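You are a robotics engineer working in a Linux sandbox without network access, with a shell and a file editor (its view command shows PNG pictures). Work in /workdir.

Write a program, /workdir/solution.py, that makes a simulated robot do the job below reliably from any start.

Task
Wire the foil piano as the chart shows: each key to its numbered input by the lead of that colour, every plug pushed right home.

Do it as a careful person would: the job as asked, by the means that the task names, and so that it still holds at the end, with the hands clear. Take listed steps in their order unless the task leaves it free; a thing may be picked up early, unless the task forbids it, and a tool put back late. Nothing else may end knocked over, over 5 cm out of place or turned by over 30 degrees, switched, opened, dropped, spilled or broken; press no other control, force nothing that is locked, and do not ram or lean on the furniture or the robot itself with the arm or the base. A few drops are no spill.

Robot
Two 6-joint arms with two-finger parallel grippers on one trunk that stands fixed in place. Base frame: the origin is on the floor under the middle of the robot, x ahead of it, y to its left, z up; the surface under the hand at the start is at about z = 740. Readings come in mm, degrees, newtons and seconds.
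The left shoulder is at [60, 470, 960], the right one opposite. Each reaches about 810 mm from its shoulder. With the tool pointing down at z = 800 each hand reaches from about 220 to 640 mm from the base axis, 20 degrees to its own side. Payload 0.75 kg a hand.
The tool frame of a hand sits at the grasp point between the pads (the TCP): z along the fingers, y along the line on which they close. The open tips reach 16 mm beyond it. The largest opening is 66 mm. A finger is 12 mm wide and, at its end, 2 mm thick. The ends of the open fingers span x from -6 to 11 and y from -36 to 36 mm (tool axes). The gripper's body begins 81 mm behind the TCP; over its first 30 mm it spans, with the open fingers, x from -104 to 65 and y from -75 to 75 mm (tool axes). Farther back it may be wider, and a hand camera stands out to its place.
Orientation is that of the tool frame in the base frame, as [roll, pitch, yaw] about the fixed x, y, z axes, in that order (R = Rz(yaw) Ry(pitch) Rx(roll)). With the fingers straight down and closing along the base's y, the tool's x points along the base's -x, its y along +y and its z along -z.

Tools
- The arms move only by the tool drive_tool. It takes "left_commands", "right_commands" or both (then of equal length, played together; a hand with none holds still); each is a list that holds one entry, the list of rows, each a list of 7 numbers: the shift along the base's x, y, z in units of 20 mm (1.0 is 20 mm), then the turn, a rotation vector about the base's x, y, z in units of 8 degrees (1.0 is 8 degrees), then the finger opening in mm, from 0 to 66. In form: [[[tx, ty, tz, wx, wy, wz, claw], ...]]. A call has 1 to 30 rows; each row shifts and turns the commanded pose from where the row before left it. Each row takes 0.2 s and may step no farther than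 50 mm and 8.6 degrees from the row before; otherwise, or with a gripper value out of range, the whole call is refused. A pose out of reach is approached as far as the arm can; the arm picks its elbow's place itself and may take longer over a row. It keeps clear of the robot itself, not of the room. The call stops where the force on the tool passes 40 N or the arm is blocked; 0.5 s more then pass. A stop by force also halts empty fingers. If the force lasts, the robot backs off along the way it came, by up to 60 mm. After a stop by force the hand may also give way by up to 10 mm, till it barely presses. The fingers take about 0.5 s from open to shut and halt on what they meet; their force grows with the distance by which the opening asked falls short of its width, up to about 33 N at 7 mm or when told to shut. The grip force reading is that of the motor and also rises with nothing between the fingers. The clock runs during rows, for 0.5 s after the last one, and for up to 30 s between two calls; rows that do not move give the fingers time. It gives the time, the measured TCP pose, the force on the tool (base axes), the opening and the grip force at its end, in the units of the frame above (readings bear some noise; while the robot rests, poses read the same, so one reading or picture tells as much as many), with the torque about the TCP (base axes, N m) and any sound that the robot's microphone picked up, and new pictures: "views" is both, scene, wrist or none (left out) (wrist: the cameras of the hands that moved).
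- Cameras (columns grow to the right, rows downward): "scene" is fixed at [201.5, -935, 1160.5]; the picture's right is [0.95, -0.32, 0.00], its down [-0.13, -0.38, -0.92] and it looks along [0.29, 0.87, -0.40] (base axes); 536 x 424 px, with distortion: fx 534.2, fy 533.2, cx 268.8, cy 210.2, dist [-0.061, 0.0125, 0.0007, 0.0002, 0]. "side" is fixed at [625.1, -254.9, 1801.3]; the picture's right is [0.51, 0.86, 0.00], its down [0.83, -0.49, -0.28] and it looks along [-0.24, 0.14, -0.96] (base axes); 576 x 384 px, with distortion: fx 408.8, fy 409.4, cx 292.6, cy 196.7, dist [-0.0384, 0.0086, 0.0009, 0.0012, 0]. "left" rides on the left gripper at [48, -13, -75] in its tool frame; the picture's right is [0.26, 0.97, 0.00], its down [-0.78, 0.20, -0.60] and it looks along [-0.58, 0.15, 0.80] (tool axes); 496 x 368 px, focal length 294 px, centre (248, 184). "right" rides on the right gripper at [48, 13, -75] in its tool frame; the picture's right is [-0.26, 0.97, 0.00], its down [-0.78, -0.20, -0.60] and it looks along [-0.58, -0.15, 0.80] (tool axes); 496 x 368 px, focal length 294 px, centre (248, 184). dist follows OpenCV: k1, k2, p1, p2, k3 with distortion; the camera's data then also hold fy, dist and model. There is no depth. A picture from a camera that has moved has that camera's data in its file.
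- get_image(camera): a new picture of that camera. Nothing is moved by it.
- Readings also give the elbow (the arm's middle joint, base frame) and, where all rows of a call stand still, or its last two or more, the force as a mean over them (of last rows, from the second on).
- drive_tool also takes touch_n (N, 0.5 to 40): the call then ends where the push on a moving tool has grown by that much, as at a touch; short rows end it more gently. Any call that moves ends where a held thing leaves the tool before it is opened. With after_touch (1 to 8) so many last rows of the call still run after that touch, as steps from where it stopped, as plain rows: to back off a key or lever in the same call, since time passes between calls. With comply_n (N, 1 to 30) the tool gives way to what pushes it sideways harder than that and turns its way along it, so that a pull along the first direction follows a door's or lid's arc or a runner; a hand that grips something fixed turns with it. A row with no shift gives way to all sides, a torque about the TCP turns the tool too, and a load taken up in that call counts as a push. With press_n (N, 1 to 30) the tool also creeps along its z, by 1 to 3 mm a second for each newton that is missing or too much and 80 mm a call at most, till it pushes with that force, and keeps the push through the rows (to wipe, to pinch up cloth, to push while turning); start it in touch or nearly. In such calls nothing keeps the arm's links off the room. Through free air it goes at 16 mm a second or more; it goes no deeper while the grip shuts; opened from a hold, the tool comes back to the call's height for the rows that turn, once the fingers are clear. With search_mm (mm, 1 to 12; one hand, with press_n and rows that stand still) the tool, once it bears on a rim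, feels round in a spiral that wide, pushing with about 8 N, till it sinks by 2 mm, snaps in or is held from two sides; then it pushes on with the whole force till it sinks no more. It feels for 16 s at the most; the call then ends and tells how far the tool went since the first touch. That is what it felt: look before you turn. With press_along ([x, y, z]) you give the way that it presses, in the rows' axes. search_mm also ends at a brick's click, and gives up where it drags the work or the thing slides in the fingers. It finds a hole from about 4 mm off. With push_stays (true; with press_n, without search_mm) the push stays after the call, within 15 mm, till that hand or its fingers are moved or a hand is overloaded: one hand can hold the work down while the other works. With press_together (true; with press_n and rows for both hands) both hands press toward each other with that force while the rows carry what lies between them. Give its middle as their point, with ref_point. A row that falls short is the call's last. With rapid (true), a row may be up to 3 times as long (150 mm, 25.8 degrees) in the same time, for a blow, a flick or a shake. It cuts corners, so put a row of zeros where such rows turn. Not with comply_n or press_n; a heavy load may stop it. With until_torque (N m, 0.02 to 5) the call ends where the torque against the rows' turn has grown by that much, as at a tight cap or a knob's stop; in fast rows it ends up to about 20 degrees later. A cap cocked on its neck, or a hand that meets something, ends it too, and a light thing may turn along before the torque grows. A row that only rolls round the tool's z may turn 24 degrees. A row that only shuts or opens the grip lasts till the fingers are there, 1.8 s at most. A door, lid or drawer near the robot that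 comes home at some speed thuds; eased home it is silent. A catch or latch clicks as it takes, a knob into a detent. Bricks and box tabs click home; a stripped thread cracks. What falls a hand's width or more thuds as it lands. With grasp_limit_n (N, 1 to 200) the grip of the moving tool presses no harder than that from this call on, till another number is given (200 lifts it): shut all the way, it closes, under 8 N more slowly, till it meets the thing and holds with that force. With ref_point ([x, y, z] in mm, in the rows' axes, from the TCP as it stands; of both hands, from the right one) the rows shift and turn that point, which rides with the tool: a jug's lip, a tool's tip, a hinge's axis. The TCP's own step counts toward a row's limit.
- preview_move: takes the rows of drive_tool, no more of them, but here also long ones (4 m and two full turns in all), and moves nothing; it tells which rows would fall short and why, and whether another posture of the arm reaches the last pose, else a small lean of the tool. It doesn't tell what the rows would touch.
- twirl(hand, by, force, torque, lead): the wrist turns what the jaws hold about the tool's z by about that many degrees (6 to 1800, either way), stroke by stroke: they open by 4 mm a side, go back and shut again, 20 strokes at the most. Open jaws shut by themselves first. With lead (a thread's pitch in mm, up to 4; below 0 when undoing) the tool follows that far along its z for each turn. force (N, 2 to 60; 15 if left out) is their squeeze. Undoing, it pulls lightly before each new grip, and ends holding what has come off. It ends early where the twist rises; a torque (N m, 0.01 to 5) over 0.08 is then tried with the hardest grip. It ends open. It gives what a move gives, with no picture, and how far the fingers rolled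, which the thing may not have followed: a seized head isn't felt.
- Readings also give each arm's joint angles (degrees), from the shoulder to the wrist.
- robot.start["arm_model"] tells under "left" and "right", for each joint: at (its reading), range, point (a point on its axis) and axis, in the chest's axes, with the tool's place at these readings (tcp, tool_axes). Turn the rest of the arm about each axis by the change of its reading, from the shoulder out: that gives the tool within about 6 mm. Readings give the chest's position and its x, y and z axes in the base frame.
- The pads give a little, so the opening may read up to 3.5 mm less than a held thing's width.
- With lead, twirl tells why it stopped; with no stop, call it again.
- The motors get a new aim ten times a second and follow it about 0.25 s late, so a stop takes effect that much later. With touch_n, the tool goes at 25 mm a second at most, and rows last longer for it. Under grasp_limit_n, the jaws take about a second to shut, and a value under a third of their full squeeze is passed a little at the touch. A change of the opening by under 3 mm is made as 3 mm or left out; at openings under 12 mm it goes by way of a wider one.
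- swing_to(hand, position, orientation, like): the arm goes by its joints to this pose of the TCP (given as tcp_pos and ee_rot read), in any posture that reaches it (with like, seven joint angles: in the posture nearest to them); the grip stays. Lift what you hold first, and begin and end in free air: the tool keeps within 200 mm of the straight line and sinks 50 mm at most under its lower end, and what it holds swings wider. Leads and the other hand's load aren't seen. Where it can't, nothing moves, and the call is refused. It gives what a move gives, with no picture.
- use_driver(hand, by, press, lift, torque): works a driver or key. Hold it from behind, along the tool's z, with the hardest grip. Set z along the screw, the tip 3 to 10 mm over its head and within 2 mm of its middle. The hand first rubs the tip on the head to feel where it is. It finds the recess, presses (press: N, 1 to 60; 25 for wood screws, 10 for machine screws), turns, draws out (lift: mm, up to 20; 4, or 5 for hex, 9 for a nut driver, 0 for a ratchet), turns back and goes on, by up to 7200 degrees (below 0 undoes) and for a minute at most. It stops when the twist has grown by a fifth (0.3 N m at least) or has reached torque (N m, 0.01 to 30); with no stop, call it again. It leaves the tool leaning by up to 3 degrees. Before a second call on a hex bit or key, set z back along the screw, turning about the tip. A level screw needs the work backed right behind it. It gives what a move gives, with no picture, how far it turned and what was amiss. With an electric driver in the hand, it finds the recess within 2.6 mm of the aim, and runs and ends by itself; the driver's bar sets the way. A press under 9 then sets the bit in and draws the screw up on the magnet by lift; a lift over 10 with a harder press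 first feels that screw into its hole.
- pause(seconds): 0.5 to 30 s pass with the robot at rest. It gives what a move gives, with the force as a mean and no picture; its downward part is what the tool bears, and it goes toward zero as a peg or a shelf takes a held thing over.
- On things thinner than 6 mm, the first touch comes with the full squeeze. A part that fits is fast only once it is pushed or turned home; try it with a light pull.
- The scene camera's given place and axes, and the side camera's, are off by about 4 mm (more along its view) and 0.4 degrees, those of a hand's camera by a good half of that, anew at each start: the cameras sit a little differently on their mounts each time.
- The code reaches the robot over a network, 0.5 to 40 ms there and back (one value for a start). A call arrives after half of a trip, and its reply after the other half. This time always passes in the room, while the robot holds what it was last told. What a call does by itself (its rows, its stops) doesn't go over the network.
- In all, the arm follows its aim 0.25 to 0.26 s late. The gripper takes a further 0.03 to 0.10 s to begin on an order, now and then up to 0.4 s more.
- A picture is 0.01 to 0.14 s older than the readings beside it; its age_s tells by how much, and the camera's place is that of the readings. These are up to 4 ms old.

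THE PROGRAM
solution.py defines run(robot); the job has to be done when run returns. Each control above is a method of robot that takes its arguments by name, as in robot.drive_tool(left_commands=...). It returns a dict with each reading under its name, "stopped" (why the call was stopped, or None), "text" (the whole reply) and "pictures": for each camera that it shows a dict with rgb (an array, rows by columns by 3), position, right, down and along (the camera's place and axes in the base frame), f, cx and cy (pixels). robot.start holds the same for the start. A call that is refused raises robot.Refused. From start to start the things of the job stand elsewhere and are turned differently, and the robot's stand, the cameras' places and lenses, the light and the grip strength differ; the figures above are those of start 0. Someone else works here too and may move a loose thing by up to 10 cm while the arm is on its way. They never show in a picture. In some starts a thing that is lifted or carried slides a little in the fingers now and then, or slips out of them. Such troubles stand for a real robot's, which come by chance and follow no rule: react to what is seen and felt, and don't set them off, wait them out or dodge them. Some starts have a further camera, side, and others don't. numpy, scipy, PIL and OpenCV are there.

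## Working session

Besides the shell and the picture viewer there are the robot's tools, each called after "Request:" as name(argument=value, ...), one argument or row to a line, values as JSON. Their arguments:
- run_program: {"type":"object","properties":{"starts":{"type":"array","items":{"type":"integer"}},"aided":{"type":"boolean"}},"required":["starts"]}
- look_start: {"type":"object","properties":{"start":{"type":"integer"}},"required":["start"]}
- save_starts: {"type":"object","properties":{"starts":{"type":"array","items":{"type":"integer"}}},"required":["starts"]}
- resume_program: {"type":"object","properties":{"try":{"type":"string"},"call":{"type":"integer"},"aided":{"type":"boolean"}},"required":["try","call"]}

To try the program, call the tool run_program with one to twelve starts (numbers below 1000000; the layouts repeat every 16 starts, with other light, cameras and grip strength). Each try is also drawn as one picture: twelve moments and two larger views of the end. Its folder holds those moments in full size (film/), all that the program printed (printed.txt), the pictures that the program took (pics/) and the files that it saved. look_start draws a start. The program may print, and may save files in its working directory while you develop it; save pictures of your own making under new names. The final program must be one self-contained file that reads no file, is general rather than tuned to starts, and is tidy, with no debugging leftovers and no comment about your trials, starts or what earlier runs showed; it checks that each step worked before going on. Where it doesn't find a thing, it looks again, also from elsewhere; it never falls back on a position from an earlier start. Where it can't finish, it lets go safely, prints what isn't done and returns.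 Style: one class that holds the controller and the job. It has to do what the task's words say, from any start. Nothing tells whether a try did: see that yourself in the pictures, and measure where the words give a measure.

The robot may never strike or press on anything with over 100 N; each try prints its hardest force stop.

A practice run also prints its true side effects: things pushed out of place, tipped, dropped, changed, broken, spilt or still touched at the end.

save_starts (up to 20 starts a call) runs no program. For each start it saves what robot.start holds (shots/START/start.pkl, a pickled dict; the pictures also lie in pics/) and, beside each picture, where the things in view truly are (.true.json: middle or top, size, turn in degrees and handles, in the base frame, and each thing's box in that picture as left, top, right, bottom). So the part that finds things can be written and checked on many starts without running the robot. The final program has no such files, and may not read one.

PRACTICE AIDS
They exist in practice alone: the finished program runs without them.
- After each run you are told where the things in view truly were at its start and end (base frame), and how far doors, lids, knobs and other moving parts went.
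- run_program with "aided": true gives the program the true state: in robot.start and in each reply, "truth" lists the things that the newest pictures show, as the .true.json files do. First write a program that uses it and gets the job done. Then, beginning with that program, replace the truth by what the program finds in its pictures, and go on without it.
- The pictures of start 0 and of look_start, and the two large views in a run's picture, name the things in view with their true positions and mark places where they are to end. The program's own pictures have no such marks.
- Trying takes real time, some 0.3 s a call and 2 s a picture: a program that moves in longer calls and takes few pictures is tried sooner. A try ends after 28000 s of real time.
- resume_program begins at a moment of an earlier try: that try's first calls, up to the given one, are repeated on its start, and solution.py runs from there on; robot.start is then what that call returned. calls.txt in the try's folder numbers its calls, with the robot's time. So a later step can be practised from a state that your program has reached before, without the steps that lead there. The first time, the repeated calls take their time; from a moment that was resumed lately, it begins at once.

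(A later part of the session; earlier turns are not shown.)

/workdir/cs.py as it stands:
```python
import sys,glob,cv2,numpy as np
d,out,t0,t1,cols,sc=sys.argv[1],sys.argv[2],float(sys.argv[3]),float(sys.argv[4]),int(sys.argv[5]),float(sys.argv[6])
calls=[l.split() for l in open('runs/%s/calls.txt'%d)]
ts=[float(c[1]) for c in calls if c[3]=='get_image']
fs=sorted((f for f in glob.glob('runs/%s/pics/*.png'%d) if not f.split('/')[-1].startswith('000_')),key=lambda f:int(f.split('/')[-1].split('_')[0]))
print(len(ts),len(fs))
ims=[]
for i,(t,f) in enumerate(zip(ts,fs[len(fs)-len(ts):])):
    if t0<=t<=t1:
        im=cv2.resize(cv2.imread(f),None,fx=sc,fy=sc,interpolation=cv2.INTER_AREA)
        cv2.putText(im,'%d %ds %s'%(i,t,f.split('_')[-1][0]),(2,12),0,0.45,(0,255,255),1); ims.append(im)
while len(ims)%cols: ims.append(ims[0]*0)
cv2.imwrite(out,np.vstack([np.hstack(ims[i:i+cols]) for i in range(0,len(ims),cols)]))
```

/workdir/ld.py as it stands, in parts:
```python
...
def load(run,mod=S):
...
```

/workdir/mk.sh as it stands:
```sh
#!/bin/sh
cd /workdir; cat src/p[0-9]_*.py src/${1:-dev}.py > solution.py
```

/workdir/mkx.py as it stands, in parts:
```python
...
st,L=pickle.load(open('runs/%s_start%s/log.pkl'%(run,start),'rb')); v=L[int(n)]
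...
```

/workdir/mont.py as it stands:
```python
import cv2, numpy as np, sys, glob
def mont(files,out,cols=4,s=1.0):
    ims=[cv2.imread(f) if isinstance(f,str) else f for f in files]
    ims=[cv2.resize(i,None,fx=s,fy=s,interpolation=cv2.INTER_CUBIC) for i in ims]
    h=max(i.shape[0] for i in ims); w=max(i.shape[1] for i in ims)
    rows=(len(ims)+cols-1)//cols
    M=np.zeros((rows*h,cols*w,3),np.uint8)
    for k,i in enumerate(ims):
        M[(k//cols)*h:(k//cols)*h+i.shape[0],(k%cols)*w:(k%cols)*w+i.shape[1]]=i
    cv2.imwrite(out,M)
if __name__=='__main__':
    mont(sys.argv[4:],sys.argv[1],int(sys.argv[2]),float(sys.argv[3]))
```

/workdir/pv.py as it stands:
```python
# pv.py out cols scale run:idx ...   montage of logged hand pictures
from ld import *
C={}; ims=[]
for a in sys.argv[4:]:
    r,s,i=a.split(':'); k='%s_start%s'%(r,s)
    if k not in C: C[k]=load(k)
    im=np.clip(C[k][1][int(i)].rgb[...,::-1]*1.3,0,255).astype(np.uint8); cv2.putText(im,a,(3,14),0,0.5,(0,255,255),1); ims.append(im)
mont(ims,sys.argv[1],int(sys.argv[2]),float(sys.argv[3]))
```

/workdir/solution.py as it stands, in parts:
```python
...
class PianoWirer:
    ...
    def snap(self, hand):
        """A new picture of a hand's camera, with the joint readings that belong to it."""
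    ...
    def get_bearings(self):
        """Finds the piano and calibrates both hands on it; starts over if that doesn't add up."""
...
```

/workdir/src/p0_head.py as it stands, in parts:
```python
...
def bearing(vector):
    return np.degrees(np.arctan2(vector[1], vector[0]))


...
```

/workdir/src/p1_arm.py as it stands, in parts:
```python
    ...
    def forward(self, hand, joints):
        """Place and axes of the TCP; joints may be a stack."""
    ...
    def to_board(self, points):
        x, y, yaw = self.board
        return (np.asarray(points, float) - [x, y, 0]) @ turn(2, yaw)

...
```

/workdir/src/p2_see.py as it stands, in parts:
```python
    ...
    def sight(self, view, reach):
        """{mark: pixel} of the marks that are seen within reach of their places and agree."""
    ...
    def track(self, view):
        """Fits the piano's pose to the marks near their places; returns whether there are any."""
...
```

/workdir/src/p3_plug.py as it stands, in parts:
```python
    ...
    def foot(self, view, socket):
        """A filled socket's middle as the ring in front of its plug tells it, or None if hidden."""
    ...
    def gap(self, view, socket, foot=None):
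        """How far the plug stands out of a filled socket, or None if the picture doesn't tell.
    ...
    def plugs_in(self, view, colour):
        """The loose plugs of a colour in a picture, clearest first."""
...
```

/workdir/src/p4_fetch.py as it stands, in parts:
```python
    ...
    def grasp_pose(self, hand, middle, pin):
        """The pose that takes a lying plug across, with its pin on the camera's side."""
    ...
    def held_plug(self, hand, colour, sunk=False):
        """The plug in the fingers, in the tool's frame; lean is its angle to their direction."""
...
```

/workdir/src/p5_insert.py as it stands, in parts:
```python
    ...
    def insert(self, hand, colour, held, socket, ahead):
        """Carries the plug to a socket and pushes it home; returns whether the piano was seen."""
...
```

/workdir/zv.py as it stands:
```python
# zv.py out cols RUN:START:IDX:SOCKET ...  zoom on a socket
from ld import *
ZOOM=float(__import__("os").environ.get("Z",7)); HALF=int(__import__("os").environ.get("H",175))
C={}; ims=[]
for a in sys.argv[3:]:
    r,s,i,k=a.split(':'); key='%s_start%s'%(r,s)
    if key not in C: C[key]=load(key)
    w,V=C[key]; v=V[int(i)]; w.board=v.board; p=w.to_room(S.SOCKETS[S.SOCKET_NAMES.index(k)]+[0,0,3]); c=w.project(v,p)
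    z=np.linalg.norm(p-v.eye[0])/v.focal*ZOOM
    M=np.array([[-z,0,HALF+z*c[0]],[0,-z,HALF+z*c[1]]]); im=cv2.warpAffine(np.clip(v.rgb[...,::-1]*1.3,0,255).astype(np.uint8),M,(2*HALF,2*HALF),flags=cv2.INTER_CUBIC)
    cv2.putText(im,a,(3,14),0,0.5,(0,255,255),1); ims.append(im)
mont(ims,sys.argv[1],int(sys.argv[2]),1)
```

View /tmp/a.png

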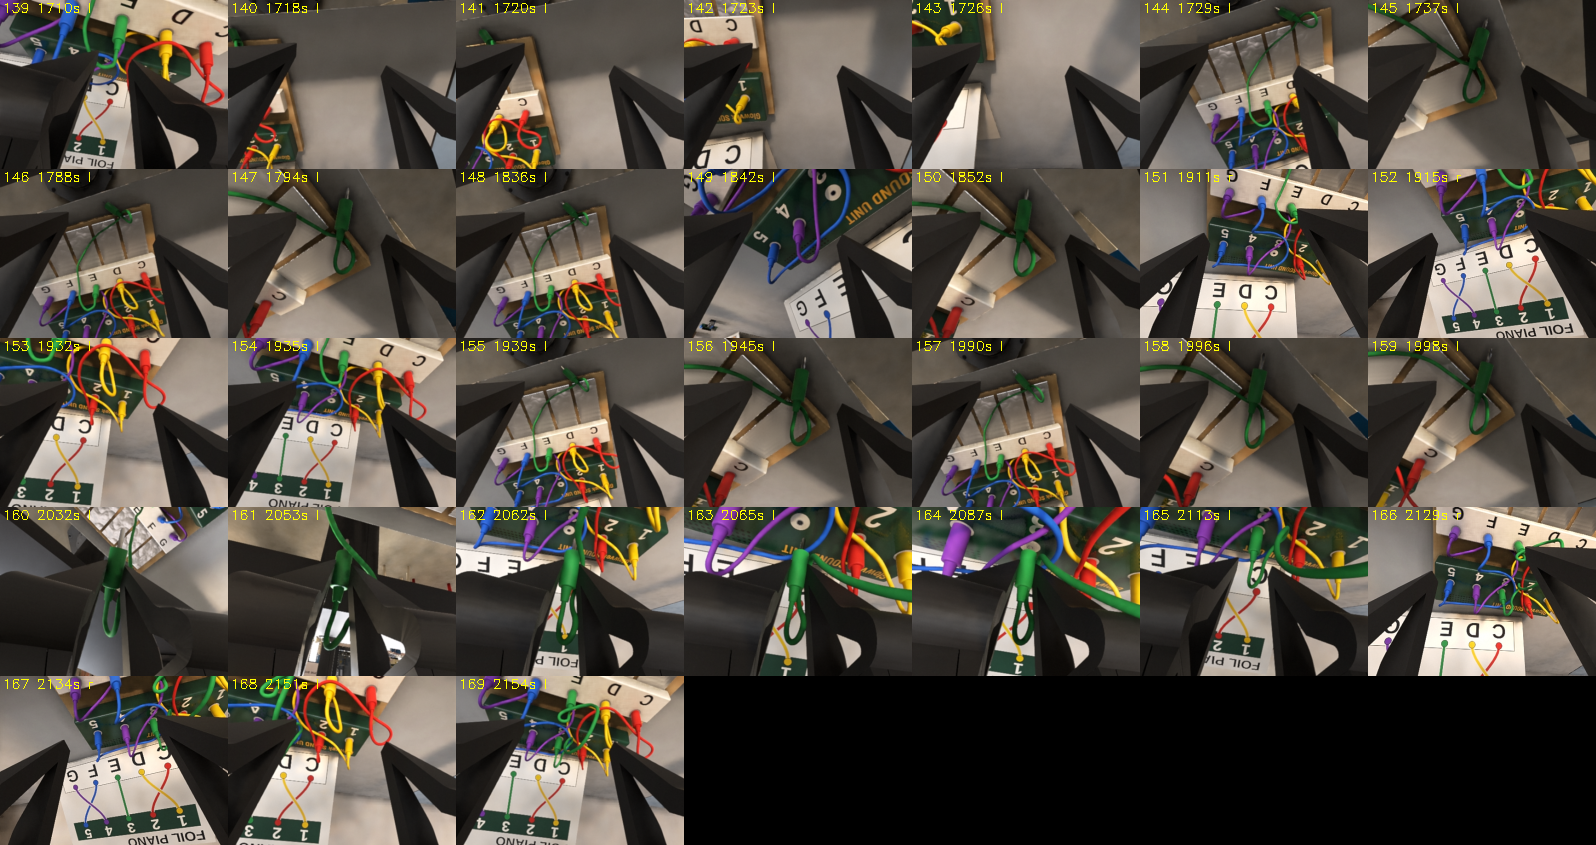

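```bash
cd /workdir && for f in runs/0{19,20,22}_start*/trace.txt; do grep -h -B6 " missed" $f | grep "examined\|lowered by\|blocked\|missed" | sed "s|^|$(echo $f | cut -c6-20) |" | cut -c1-150; done | head -60; echo; grep -h "lowered by" runs/0{20,22}_start*/trace.txt | awk '{print int($5+100)-100}' | sort -n | uniq -c | tr '\n' ';'
```

```text
022_start1004/t 276/63 t545 examined r q 0.97 at [-148.5  -87.1  744.2] yaw -81 slope -1 | err [ 1.   0.5 -2.8] tilt 89 true 88
022_start1004/t 281/63 t552    lowered by 21.2 raised -1.8 aside 0
022_start1004/t 286/63 t559    lowered by 21.1 raised -1.8 aside 4
022_start1004/t 290/63 t564    lowered by 21.0 raised -1.8 aside -4
022_start1004/t 296/63 t572    lowered by 12.2 raised -1.8 aside 9
022_start1004/t 297/63 t573    missed 23.0 22.8
022_start1005/t 388/77 t781 examined l q 1.00 at [-41.3 189.9 750.2] yaw 80 slope -11 | err [2.4 0.5 0.8] tilt 79 true 75
022_start1005/t 394/77 t791    lowered by 1.4 raised 4.2 aside 0
022_start1005/t 413/79 t837 examined r q 1.00 at [-127.4   56.5  767.4] yaw -162 slope 2 | err [ 1.7  1.2 -1.5] tilt 92 true 89
022_start1005/t 421/79 t849    lowered by 7.3 raised 3.4 aside 0
022_start1005/t 422/79 t850    missed 0.0 1.5

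      1 -5;      1 -3;     13 -1;     24 0;     70 1;    112 2;     35 3;      4 4;      4 5;      8 6;      8 7;      1 8;      2 9;      1 12;      1 13;      2 14;      1 16;      5 21;      2 22;      1 26;      1 30;
```

```bash
cd /workdir && cat mkx.py src/x_res.py; ls runs/023_start2022/pics | head -12; cat runs/023_start2022/pics/$(ls runs/023_start2022/pics | grep -v ^000 | grep json | head -1)
```

```text
# mkx.py RUN START VIEW seconds 'code' : solution.py that goes on from the state at that logged view
import sys,pickle,os,numpy as np
run,start,n,secs,code=sys.argv[1:6]
st,L=pickle.load(open('runs/%s_start%s/log.pkl'%(run,start),'rb')); v=L[int(n)]
st['filled']=v['filled']; st['board']=v['board']; st['home']=set(v['filled'])
s0=pickle.load(open('shots/0/start.pkl','rb')); s0={k:x for k,x in s0.items() if k!='truth'}
s0['pictures']={k:{a:b for a,b in p.items() if a!='rgb'} for k,p in s0['pictures'].items()}
os.system('./mk.sh')
x=open('src/x_res.py').read().replace("CFG=json.load(open('/workdir/exp.json')) if os.path.exists('/workdir/exp.json') else CFG_","CFG=%r\nSTATE=%r"%({'for':float(secs),'code':code},pickle.dumps((st,s0)).hex()))
open('solution.py','a').write(x); print('call',v['call'])

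import json,os
CFG=json.load(open('/workdir/exp.json')) if os.path.exists('/workdir/exp.json') else CFG_
class Exp(Dev):
    def __init__(s,robot):
        st,start=pickle.loads(bytes.fromhex(STATE))
        class R:
            Refused=robot.Refused
            def __getattr__(r,k): return getattr(robot,k)
        r=R(); r.start=start; super().__init__(r); s.__dict__.update(st)
        s.reading.update(robot.pause(seconds=0.5))
        global CAP; CAP=s.reading['clock']+CFG['for']
    def run(s): exec(CFG['code'],globals(),{'s':s})
000_left.json
000_left.png
000_right.json
000_right.png
000_scene.json
000_scene.png
000_side.json
000_side.png
004_right.json
004_right.png
006_right.json
006_right.png
{"position": [362.2, -57.8, 1066.0], "right": [0.2594, 0.9657, -0.0138], "down": [0.78, -0.201, 0.5927], "along": [0.5696, -0.1645, -0.8053], "f": 294.5, "cx": 248.0, "cy": 184.0, "age_s": 0.121}
```

Request:
save_starts(
  starts=[2022,2012],
)

```text
shots/2022: start.pkl, pics/000_scene.true.json, pics/000_right.true.json, pics/000_left.true.json, pics/000_side.true.json
shots/2012: start.pkl, pics/000_scene.true.json, pics/000_right.true.json, pics/000_left.true.json, pics/000_side.true.json
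```

```bash
cd /workdir && cat > rebuild.py <<'EOF'
# rebuild.py RUN START : log.pkl of a run of the plain program, from its pictures
import sys,glob,json,pickle,cv2,numpy as np,importlib.util
run,start=sys.argv[1:3]; d='runs/%s_start%s'%(run,start)
sp=importlib.util.spec_from_file_location('m',d+'/solution.py'); m=importlib.util.module_from_spec(sp); sp.loader.exec_module(m)
fs=sorted((f for f in glob.glob(d+'/pics/*.png') if not f.split('/')[-1].startswith('000_')),key=lambda f:int(f.split('/')[-1].split('_')[0]))
calls=[int(l.split()[0]) for l in open(d+'/calls.txt') if 'get_image' in l]
class R:
    start=pickle.load(open('shots/%s/start.pkl'%start,'rb')); i=0
    def get_image(r,camera):
        f=fs[r.i]; r.i+=1; assert camera in f,(camera,f)
        return {'pictures':{camera:dict(json.load(open(f[:-3]+'json')),rgb=cv2.imread(f)[...,::-1].copy())}}
class W(m.PianoWirer):
    def travel(s,*a,**k): return True
    def park(s,h): pass
r=R(); w=W(r); print(w.get_bearings(),r.i,w.board,w.error)
r.i=0; L=[]
for i,f in enumerate(fs):
    v=w.snap('left' if 'left' in f else 'right'); L.append(dict(vars(v),rgb=None,gray=None,n=i,call=calls[i],filled={},board=w.board,truth=None,grip=None))
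pickle.dump(({k:getattr(w,k) for k in ('error','board','mount','shoulder','filled','white','former_boards','labels')},L),open(d+'/log.pkl','wb'))
EOF
python rebuild.py 023 2022 && python rebuild.py 023 2012 && python mkx.py 023 2022 144 400 "
s.filled={0:'red',1:'yellow',2:'green',3:'blue',4:'purple',5:'yellow',6:'red',8:'purple',9:'blue'}; s.home=set(s.filled)
s.lying['green']=SimpleNamespace(middle=s.to_room([-130,80,760]),pin=UP)
s.say('--- green 3')
s.connect('green',7)"
```

```text
True 23 [409.6169769   49.18761008  -1.02983209] {'left': array([ 0.15557526,  0.07709024,  0.10238946, -3.13698741,  0.00903162,
       -2.40658623, -0.44961044,  0.90787768,  0.11304456, -0.2823686 ,
       -0.00897101,  0.00888014]), 'right': array([-0.39436715, -0.10783483, -0.24274889,  3.24000035, -2.47109824,
       -5.06519055, -3.56050981,  0.35846679,  3.61584501, -0.4621784 ,
       -0.28336328, -0.04300991])}
True 21 [462.53351452 -47.85050713  -3.42826427] {'left': array([ 0.84656284,  0.69791922, -0.56938377, -4.27085471,  1.42432708,
        0.83985259, -1.47423853,  1.67720415, -0.77369489, -0.39735913,
       -0.18045602, -0.01623295]), 'right': array([ 0.32163677,  0.03290653,  0.13192264,  1.02962159, -1.4507717 ,
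       -2.87311582, -0.186326  ,  2.01501949, -0.47553069, -0.03424594,
       -0.15831882, -0.03548075])}
call 893
```

Request:
resume_program(
  try="023_start2022",
  call=893,
  aided=true,
)

```text
start 2022: the program ran to its end; ended at 1900 s after 112 calls; force stops 0; side effects: none; picture: runs/025_start2022/film.png
truly, at the start (base frame, mm): red patch lead middle [555.0, 400.0, 743.0]; red plug middle [450.0, 366.0, 746.0], turned 118.0 degrees; red plug middle [469.0, 331.0, 746.0], turned 118.0 degrees; yellow patch lead middle [398.0, 278.0, 743.0]; yellow plug middle [290.0, 260.0, 746.0], turned 110.0 degrees; yellow plug middle [303.0, 222.0, 746.0], turned 110.0 degrees; green patch lead middle [417.0, 393.0, 743.0]; green plug middle [322.0, 448.0, 746.0], turned 70.0 degrees; green plug middle [308.0, 411.0, 746.0], turned 70.0 degrees; blue patch lead middle [531.0, -312.0, 743.0]; blue plug middle [427.0, -274.0, 746.0], turned 80.0 degrees; blue plug middle [421.0, -313.0, 746.0], turned 80.0 degrees; purple patch lead middle [487.0, -194.0, 743.0]; purple plug middle [378.0, -179.0, 746.0], turned 93.0 degrees; purple plug middle [380.0, -219.0, 746.0], turned 93.0 degrees; foil piano middle [405.0, 43.0, 766.0], turned -92.0 degrees
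truly, at the end (base frame, mm): red patch lead middle [430.0, 109.0, 817.0]; red plug middle [397.0, 142.0, 792.0], turned 81.0 degrees; red plug middle [486.0, 90.0, 804.0], turned 114.0 degrees; yellow patch lead middle [445.0, 95.0, 810.0]; yellow plug middle [395.0, 92.0, 793.0], turned 89.0 degrees; yellow plug middle [488.0, 140.0, 804.0], turned 121.0 degrees; green patch lead middle [324.0, 72.0, 786.0]; green plug middle [394.0, 42.0, 792.0], turned 170.0 degrees; green plug middle [258.0, 121.0, 760.0], turned -98.0 degrees; blue patch lead middle [462.0, -2.0, 822.0]; blue plug middle [483.0, -60.0, 804.0], turned 48.0 degrees; blue plug middle [393.0, -8.0, 792.0], turned 77.0 degrees; purple patch lead middle [438.0, 0.0, 803.0]; purple plug middle [484.0, -10.0, 804.0], turned 79.0 degrees; purple plug middle [392.0, -58.0, 792.0], turned 76.0 degrees; foil piano middle [405.0, 42.0, 766.0], turned -91.0 degrees
filled 9 heard set() calls 111 pics 8 cpu 6 clock 1900.0
```

```bash
cd /workdir && python cs.py 023_start2012 /tmp/b.png 0 2300 12 0.27
```

```text
186 186
```

```bash
cd /workdir && cat runs/025_start2022/trace.txt | cut -c1-170; python pv.py /tmp/a.png 2 1.3 023:2022:145 023:2022:124
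```

```text
0/-1 t1730 --- green 3
7/2 t1741 examined l q 0.97 at [-149.2   68.4  755.7] yaw -135 slope -6 | err [-1.3 -2.4 -1.5] tilt 84 true 49
14/2 t1752    lowered by 11.4 raised 9.7 aside 0
21/2 t1761    lowered by 11.4 raised 9.7 aside 4
30/2 t1773    lowered by 14.6 raised 9.7 aside -4
37/2 t1782    lowered by 11.4 raised 9.7 aside 9
38/2 t1784    missed 23.0 23.2
45/4 t1798 examined l q 0.87 at [-148.8   70.8  754.8] yaw -136 slope -2 | err [-0.9 -2.  -2.2] tilt 88 true 49
49/4 t1803    lowered by 12.5 raised 8.8 aside 0
56/4 t1813    lowered by 12.6 raised 8.8 aside 4
65/4 t1824    lowered by 15.6 raised 8.8 aside -4
75/4 t1837    lowered by 8.4 raised 8.8 aside 9
76/4 t1838    missed 23.0 23.2
86/7 t1865 examined l q 0.89 at [-149.    74.8  757.8] yaw -146 slope -1 | err [-0.3 -2.7 -0.2] tilt 89 true 50
90/7 t1871    lowered by 9.7 raised 11.8 aside 0
96/7 t1879    lowered by 9.5 raised 11.8 aside 4
102/7 t1887    lowered by 12.7 raised 11.8 aside -4
108/7 t1895    lowered by 9.8 raised 11.8 aside 9
109/7 t1896    missed 23.0 23.2
```

View /tmp/a.png

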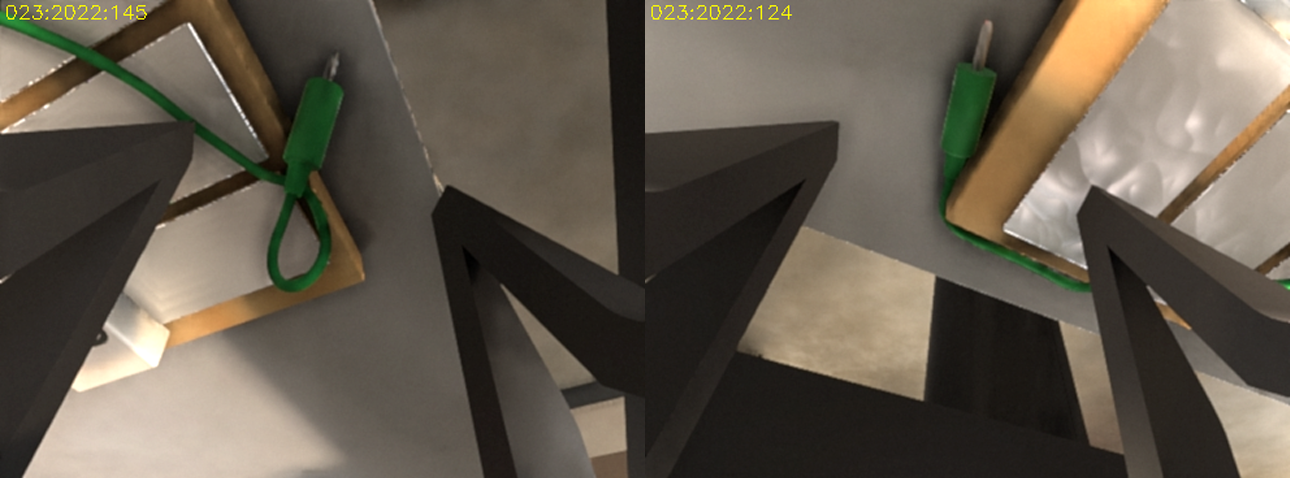

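```bash
cd /workdir && python cs.py 023_start2022 /tmp/a.png 215 300 4 0.75
```

```text
170 170
```

View /tmp/a.png

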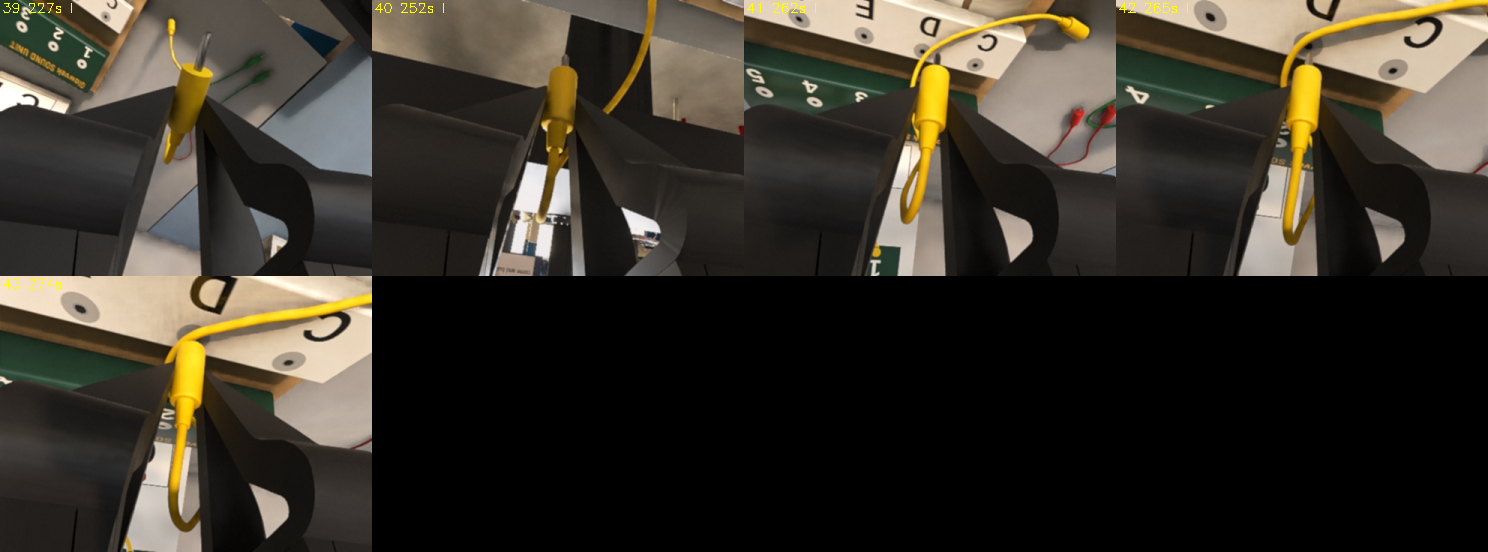

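View /tmp/b.png

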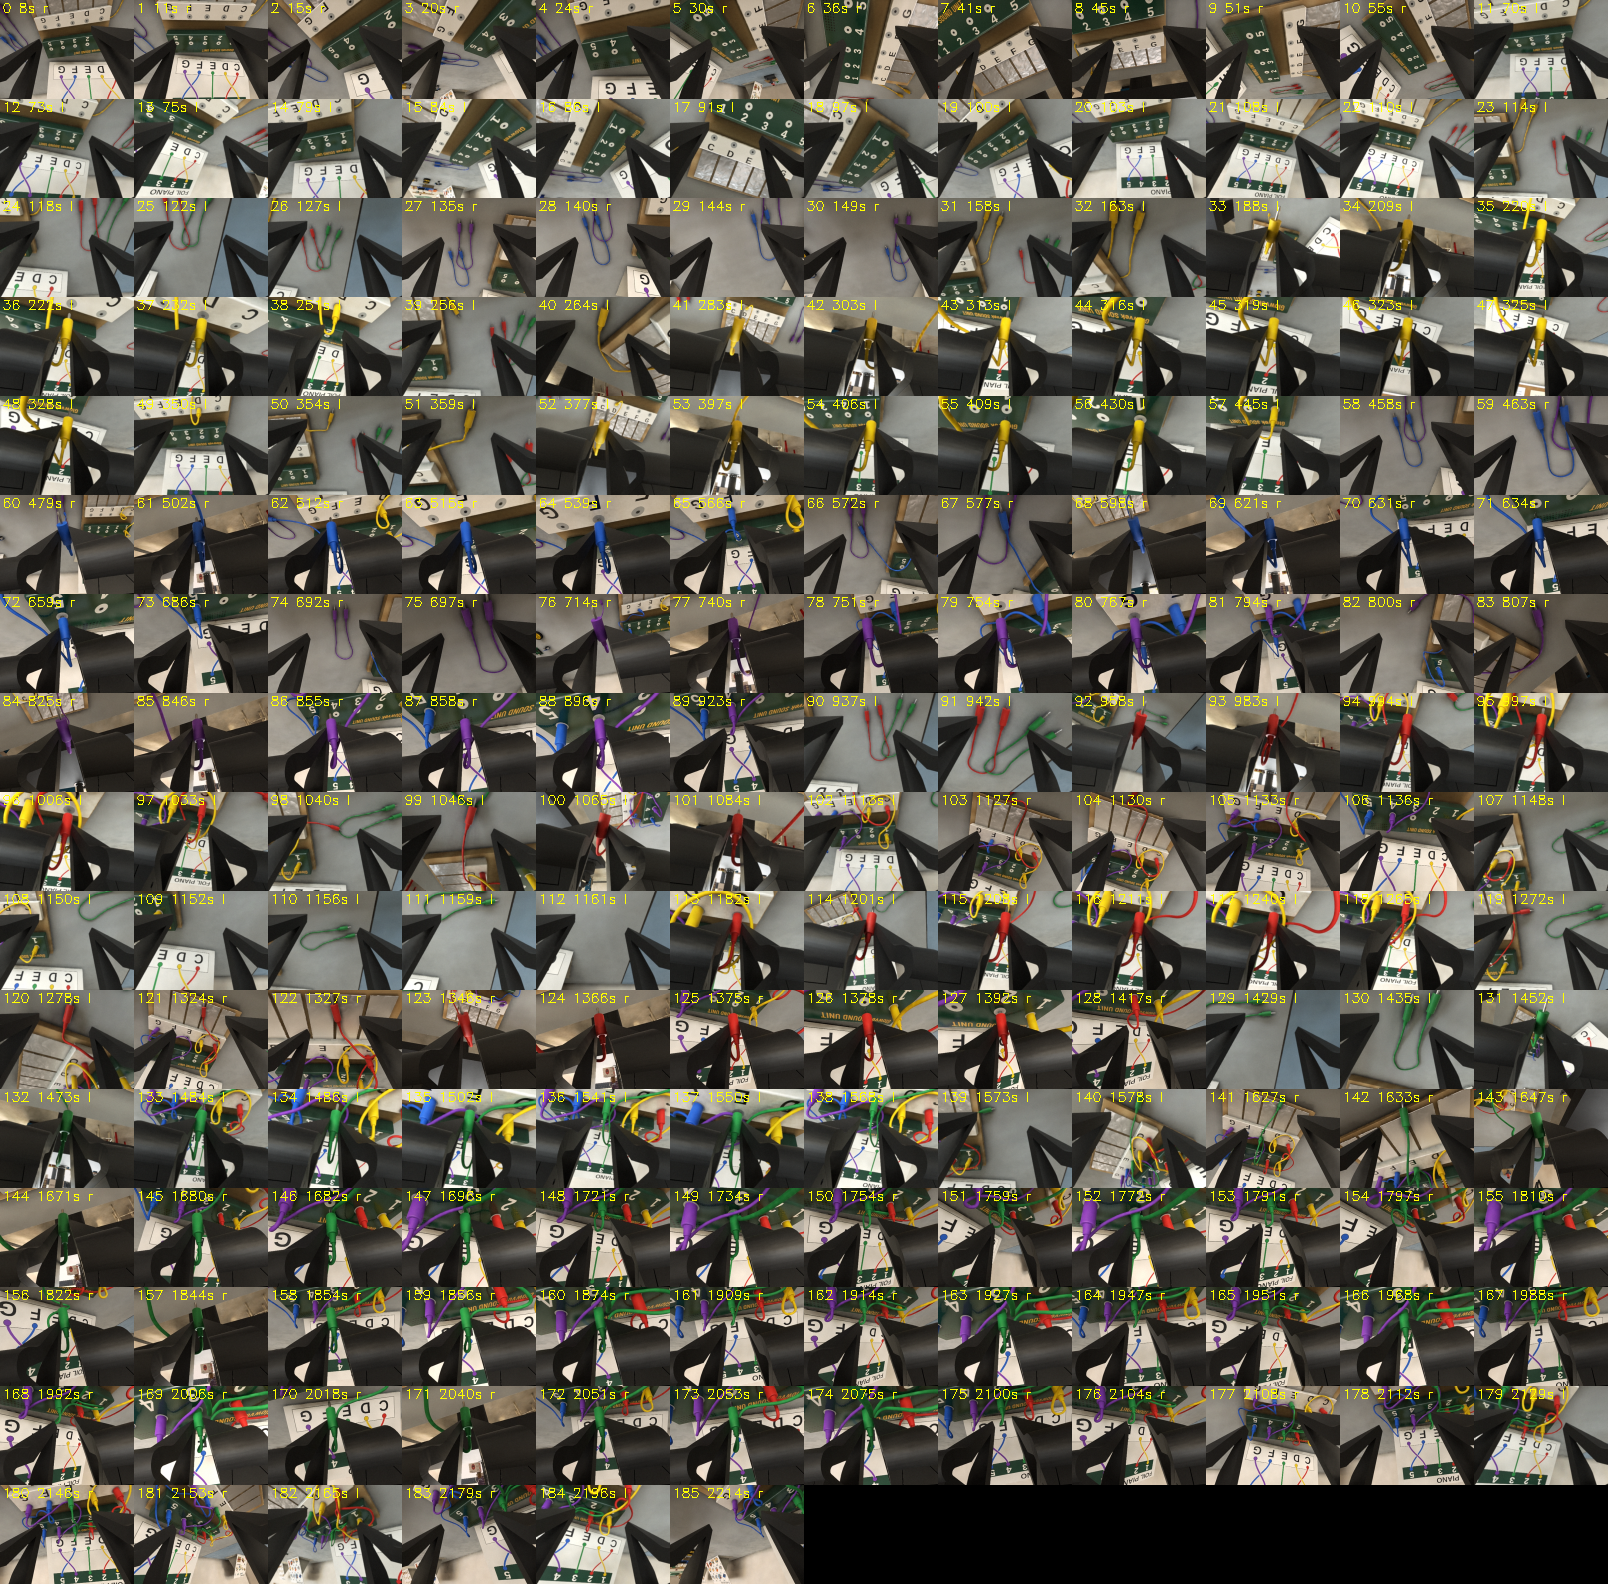

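```bash
cd /workdir && python - <<'EOF'
import glob,re,numpy as np,pickle
R=[]
for f in sorted(glob.glob('runs/022_start*/trace.txt')):
    for l in open(f):
        m=re.search(r'SEATED (\w+) (\w) \[(.*?)\].* gap (\S+)',l)
        if m:
            z=float(m[3].split()[-1])-(12.0 if m[2].isdigit() else 11.8)
            R.append((f[14:18],m[1],m[2],z,float(m[4])))
g=np.array([r[4] for r in R if r[3]<0.5]); print(len(g),g.mean(),g.std(),np.sort(g)[-8:],np.sort(g)[:5])
print([r for r in R if r[3]>=0.5 or r[4]>0.55])
EOF
python - <<'EOF'
import sys; sys.path.insert(0,'/workdir')
from ld import *
w,V=load('023_start2022'); w.filled={1:'yellow'}; w.home=set()
for i in range(44,50):
    v=V[i]; w.track(v); f=w.foot(v,1); print(i,v.opening,f is not None,w.gap(v,1,f))
EOF
Z=8 H=100 python zv.py /tmp/a.png 4 023:2022:44:1 023:2022:45:1 023:2022:46:1 023:2022:47:1
```

```text
123 -0.04146341463414634 0.3327458634410363 [0.4 0.4 0.4 0.5 0.6 0.8 0.9 2. ] [-1.1 -0.7 -0.6 -0.5 -0.5]
[('1000', 'red', '2', 3.0, 1.5), ('1000', 'red', '2', 2.0, 2.1), ('1000', 'red', '2', 0.0, 0.6), ('1001', 'red', '2', 2.0, 2.1), ('1002', 'blue', '5', 4.0, 4.1), ('1004', 'blue', '5', 0.0, 0.8), ('1008', 'blue', 'F', 2.0, 2.3), ('1009', 'green', '3', 0.0, 2.0), ('1009', 'green', '3', 0.0, 0.9), ('1011', 'green', 'E', 5.0, 5.1)]
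44 66.0 True 0.8046281390424248
45 66.0 False None
46 66.0 True 1.1032208357493185
47 66.0 True 1.3568739429542762
48 66.0 False None
49 66.0 False None
```

View /tmp/a.png

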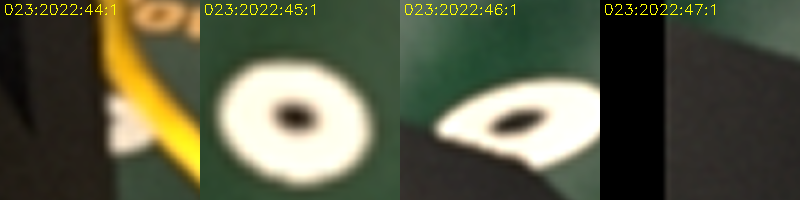

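```bash
cd /workdir && python pv.py /tmp/a.png 4 0.72 023:2012:42 023:2012:43 023:2012:44 023:2012:45 023:2012:46 023:2012:47 023:2012:48 023:2012:54; python - <<'EOF'
import sys; sys.path.insert(0,'/workdir')
from ld import *
w,V=load('023_start2012'); w.filled={1:'yellow'}; w.home=set(); w.lean=30
w.holding=lambda h:True
for i in list(range(42,49))+[53,54,55]:
    v=V[i]; v.opening=10.5; w.snap=lambda h:v
    p=w.held_plug('left','yellow'); pl,ax=w.forward('left',v.joints+w.error['left'][:6])
    print(i,w.to_board(pl),'tilt %.0f yaw %.0f'%(np.degrees(np.arccos(-ax[2,2])),S.bearing(-ax[:,0])),p and (round(p.lean),p.middle,round(p.quality,2)),sorted(w.sight(v,8)))
EOF
```

```text
42 [-157.   100.4  841.9] tilt 31 yaw 178 (36, array([ 8.1, -1.1,  9.1]), np.float64(0.95)) []
43 [ 22.3 105.5 904.1] tilt 33 yaw -12 (42, array([ 7.6, -0.6, 12.5]), np.float64(0.97)) [5, 6, 7]
44 [ 81.  103.9 847.2] tilt 35 yaw -10 (56, array([ 7.2, -0.6, 12.6]), np.float64(1.0)) []
45 [ 81.9 104.4 877.9] tilt 35 yaw -9 (42, array([ 6.5, -0.4, 14.2]), np.float64(0.97)) []
46 [ 19.2 105.1 918.2] tilt 42 yaw -10 (41, array([ 6.5, -0.4, 13.9]), np.float64(1.0)) []
47 [-44.1 114.9 966.3] tilt 42 yaw -10 (43, array([ 6.7, -0.4, 13.9]), np.float64(1.0)) []
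48 [ 53.1 103.4 879.3] tilt 41 yaw -10 (37, array([ 7.3, -0.7, 11.7]), np.float64(0.95)) []
53 [-154.1  103.6  836. ] tilt 31 yaw 177 (31, array([ 3.6,  0.1, 10.1]), np.float64(0.92)) []
54 [ 23.5 114.  902.2] tilt 25 yaw -22 (28, array([ 4.4, -0.6,  8.7]), np.float64(1.0)) [5, 6, 7, 8, 15, 16, 17]
55 [ 76.3 101.6 846.6] tilt 27 yaw -20 (32, array([ 4.3, -0.6,  9.6]), np.float64(1.0)) [5, 6]
```

View /tmp/a.png

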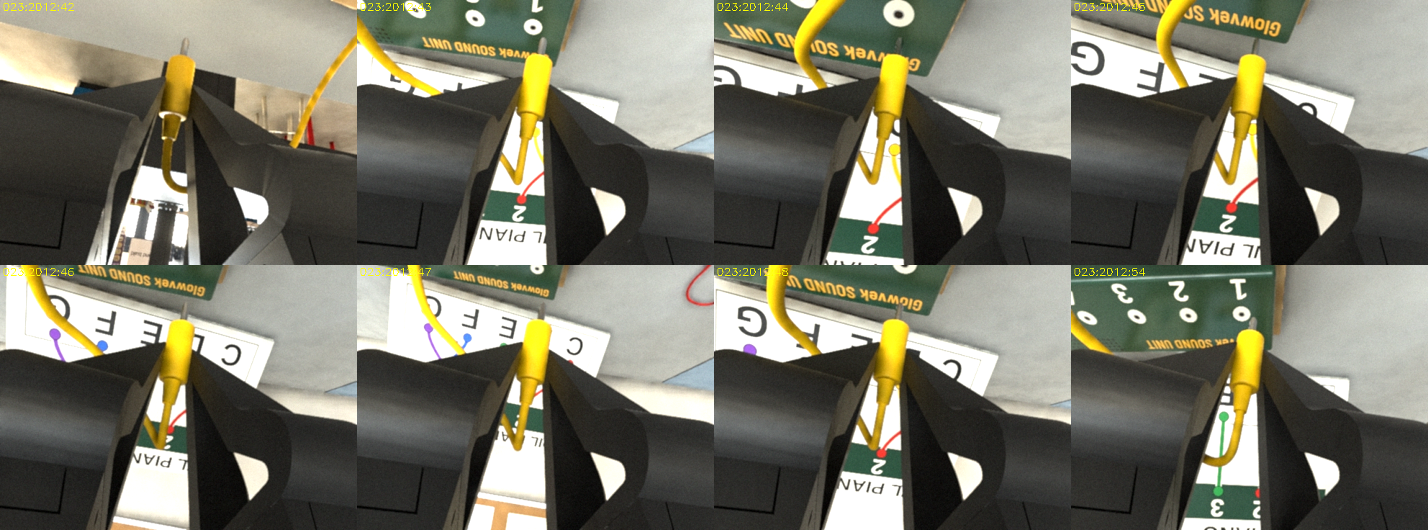

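```bash
cd /workdir && python pv.py /tmp/a.png 5 0.62 023:2012:101 023:2012:103 023:2012:104 023:2012:105 023:2012:107 022:1008:97 022:1008:98 022:1008:99 022:1008:100 022:1008:101 022:1008:138 022:1008:139 022:1008:140 022:1008:141 022:1008:142; python - <<'EOF'
import sys; sys.path.insert(0,'/workdir')
from ld import *
w,V=load('022_start1008')
for a,b,c in ((97,107,'red'),(138,148,'green')):
    T={tuple(w.to_board(t['centre']).round())+(t['tilt'],) for v in V[a:b] for t in v.truth if t['name']==c+' plug'}
    print(c,[tuple(map(int,t)) for t in T])
    for v in V[a:b]:
        w.filled=v.filled; print(v.n,v.hand[0],[(w.to_board(p.middle).round(),round(S.bearing(p.pin)),round(p.quality,2),[h[0] for h in S.SIDE if w.grasp_pose(h,p.middle,p.pin)]) for p in w.plugs_in(v,c)],end='; ')
    print()
w,V=load('023_start2012'); w.filled={0:'red',1:'yellow',3:'blue',4:'purple',5:'yellow',8:'purple',9:'blue'}
for v in V[103:108]: print(v.n,v.hand[0],[(w.to_board(p.middle).round(),round(S.bearing(p.pin)),round(p.quality,2),[h[0] for h in S.SIDE if w.grasp_pose(h,p.middle,p.pin)]) for p in w.plugs_in(v,'red')],end='; ')
EOF
```

```text
red [(37, 167, 746, 90), (-18, 98, 792, 1)]
97 r [(array([ 38., 166., 743.]), 11, np.float64(1.0), [])]; 98 l [(array([ 36., 165., 744.]), 11, np.float64(1.0), []), (array([ 65.,  64., 761.]), 134, np.float64(0.88), []), (array([ -1., 107., 795.]), 163, np.float64(0.74), ['r']), (array([ 45.,  84., 761.]), 157, np.float64(0.65), [])]; 99 r []; 100 l [(array([ 36., 166., 744.]), 11, np.float64(1.0), [])]; 101 r []; 102 l [(array([ 36., 166., 745.]), 10, np.float64(1.0), []), (array([-17.,  90., 785.]), 96, np.float64(0.66), ['r'])]; 103 r []; 104 l [(array([ 35., 165., 746.]), 10, np.float64(1.0), [])]; 105 l []; 106 l []; 
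green [(-8, 158, 749, 76), (-14, 0, 792, 1)]
138 l [(array([ -7., 156., 746.]), 18, np.float64(1.0), [])]; 139 l [(array([ -7., 156., 745.]), 20, np.float64(1.0), [])]; 140 l [(array([ -9., 157., 748.]), 17, np.float64(1.0), [])]; 141 r []; 142 r []; 143 l []; 144 r []; 145 r []; 146 r []; 147 r []; 
103 r []; 104 r []; 105 r [(array([ 41., 105., 763.]), 53, np.float64(0.66), [])]; 106 r []; 107 l []; 
```

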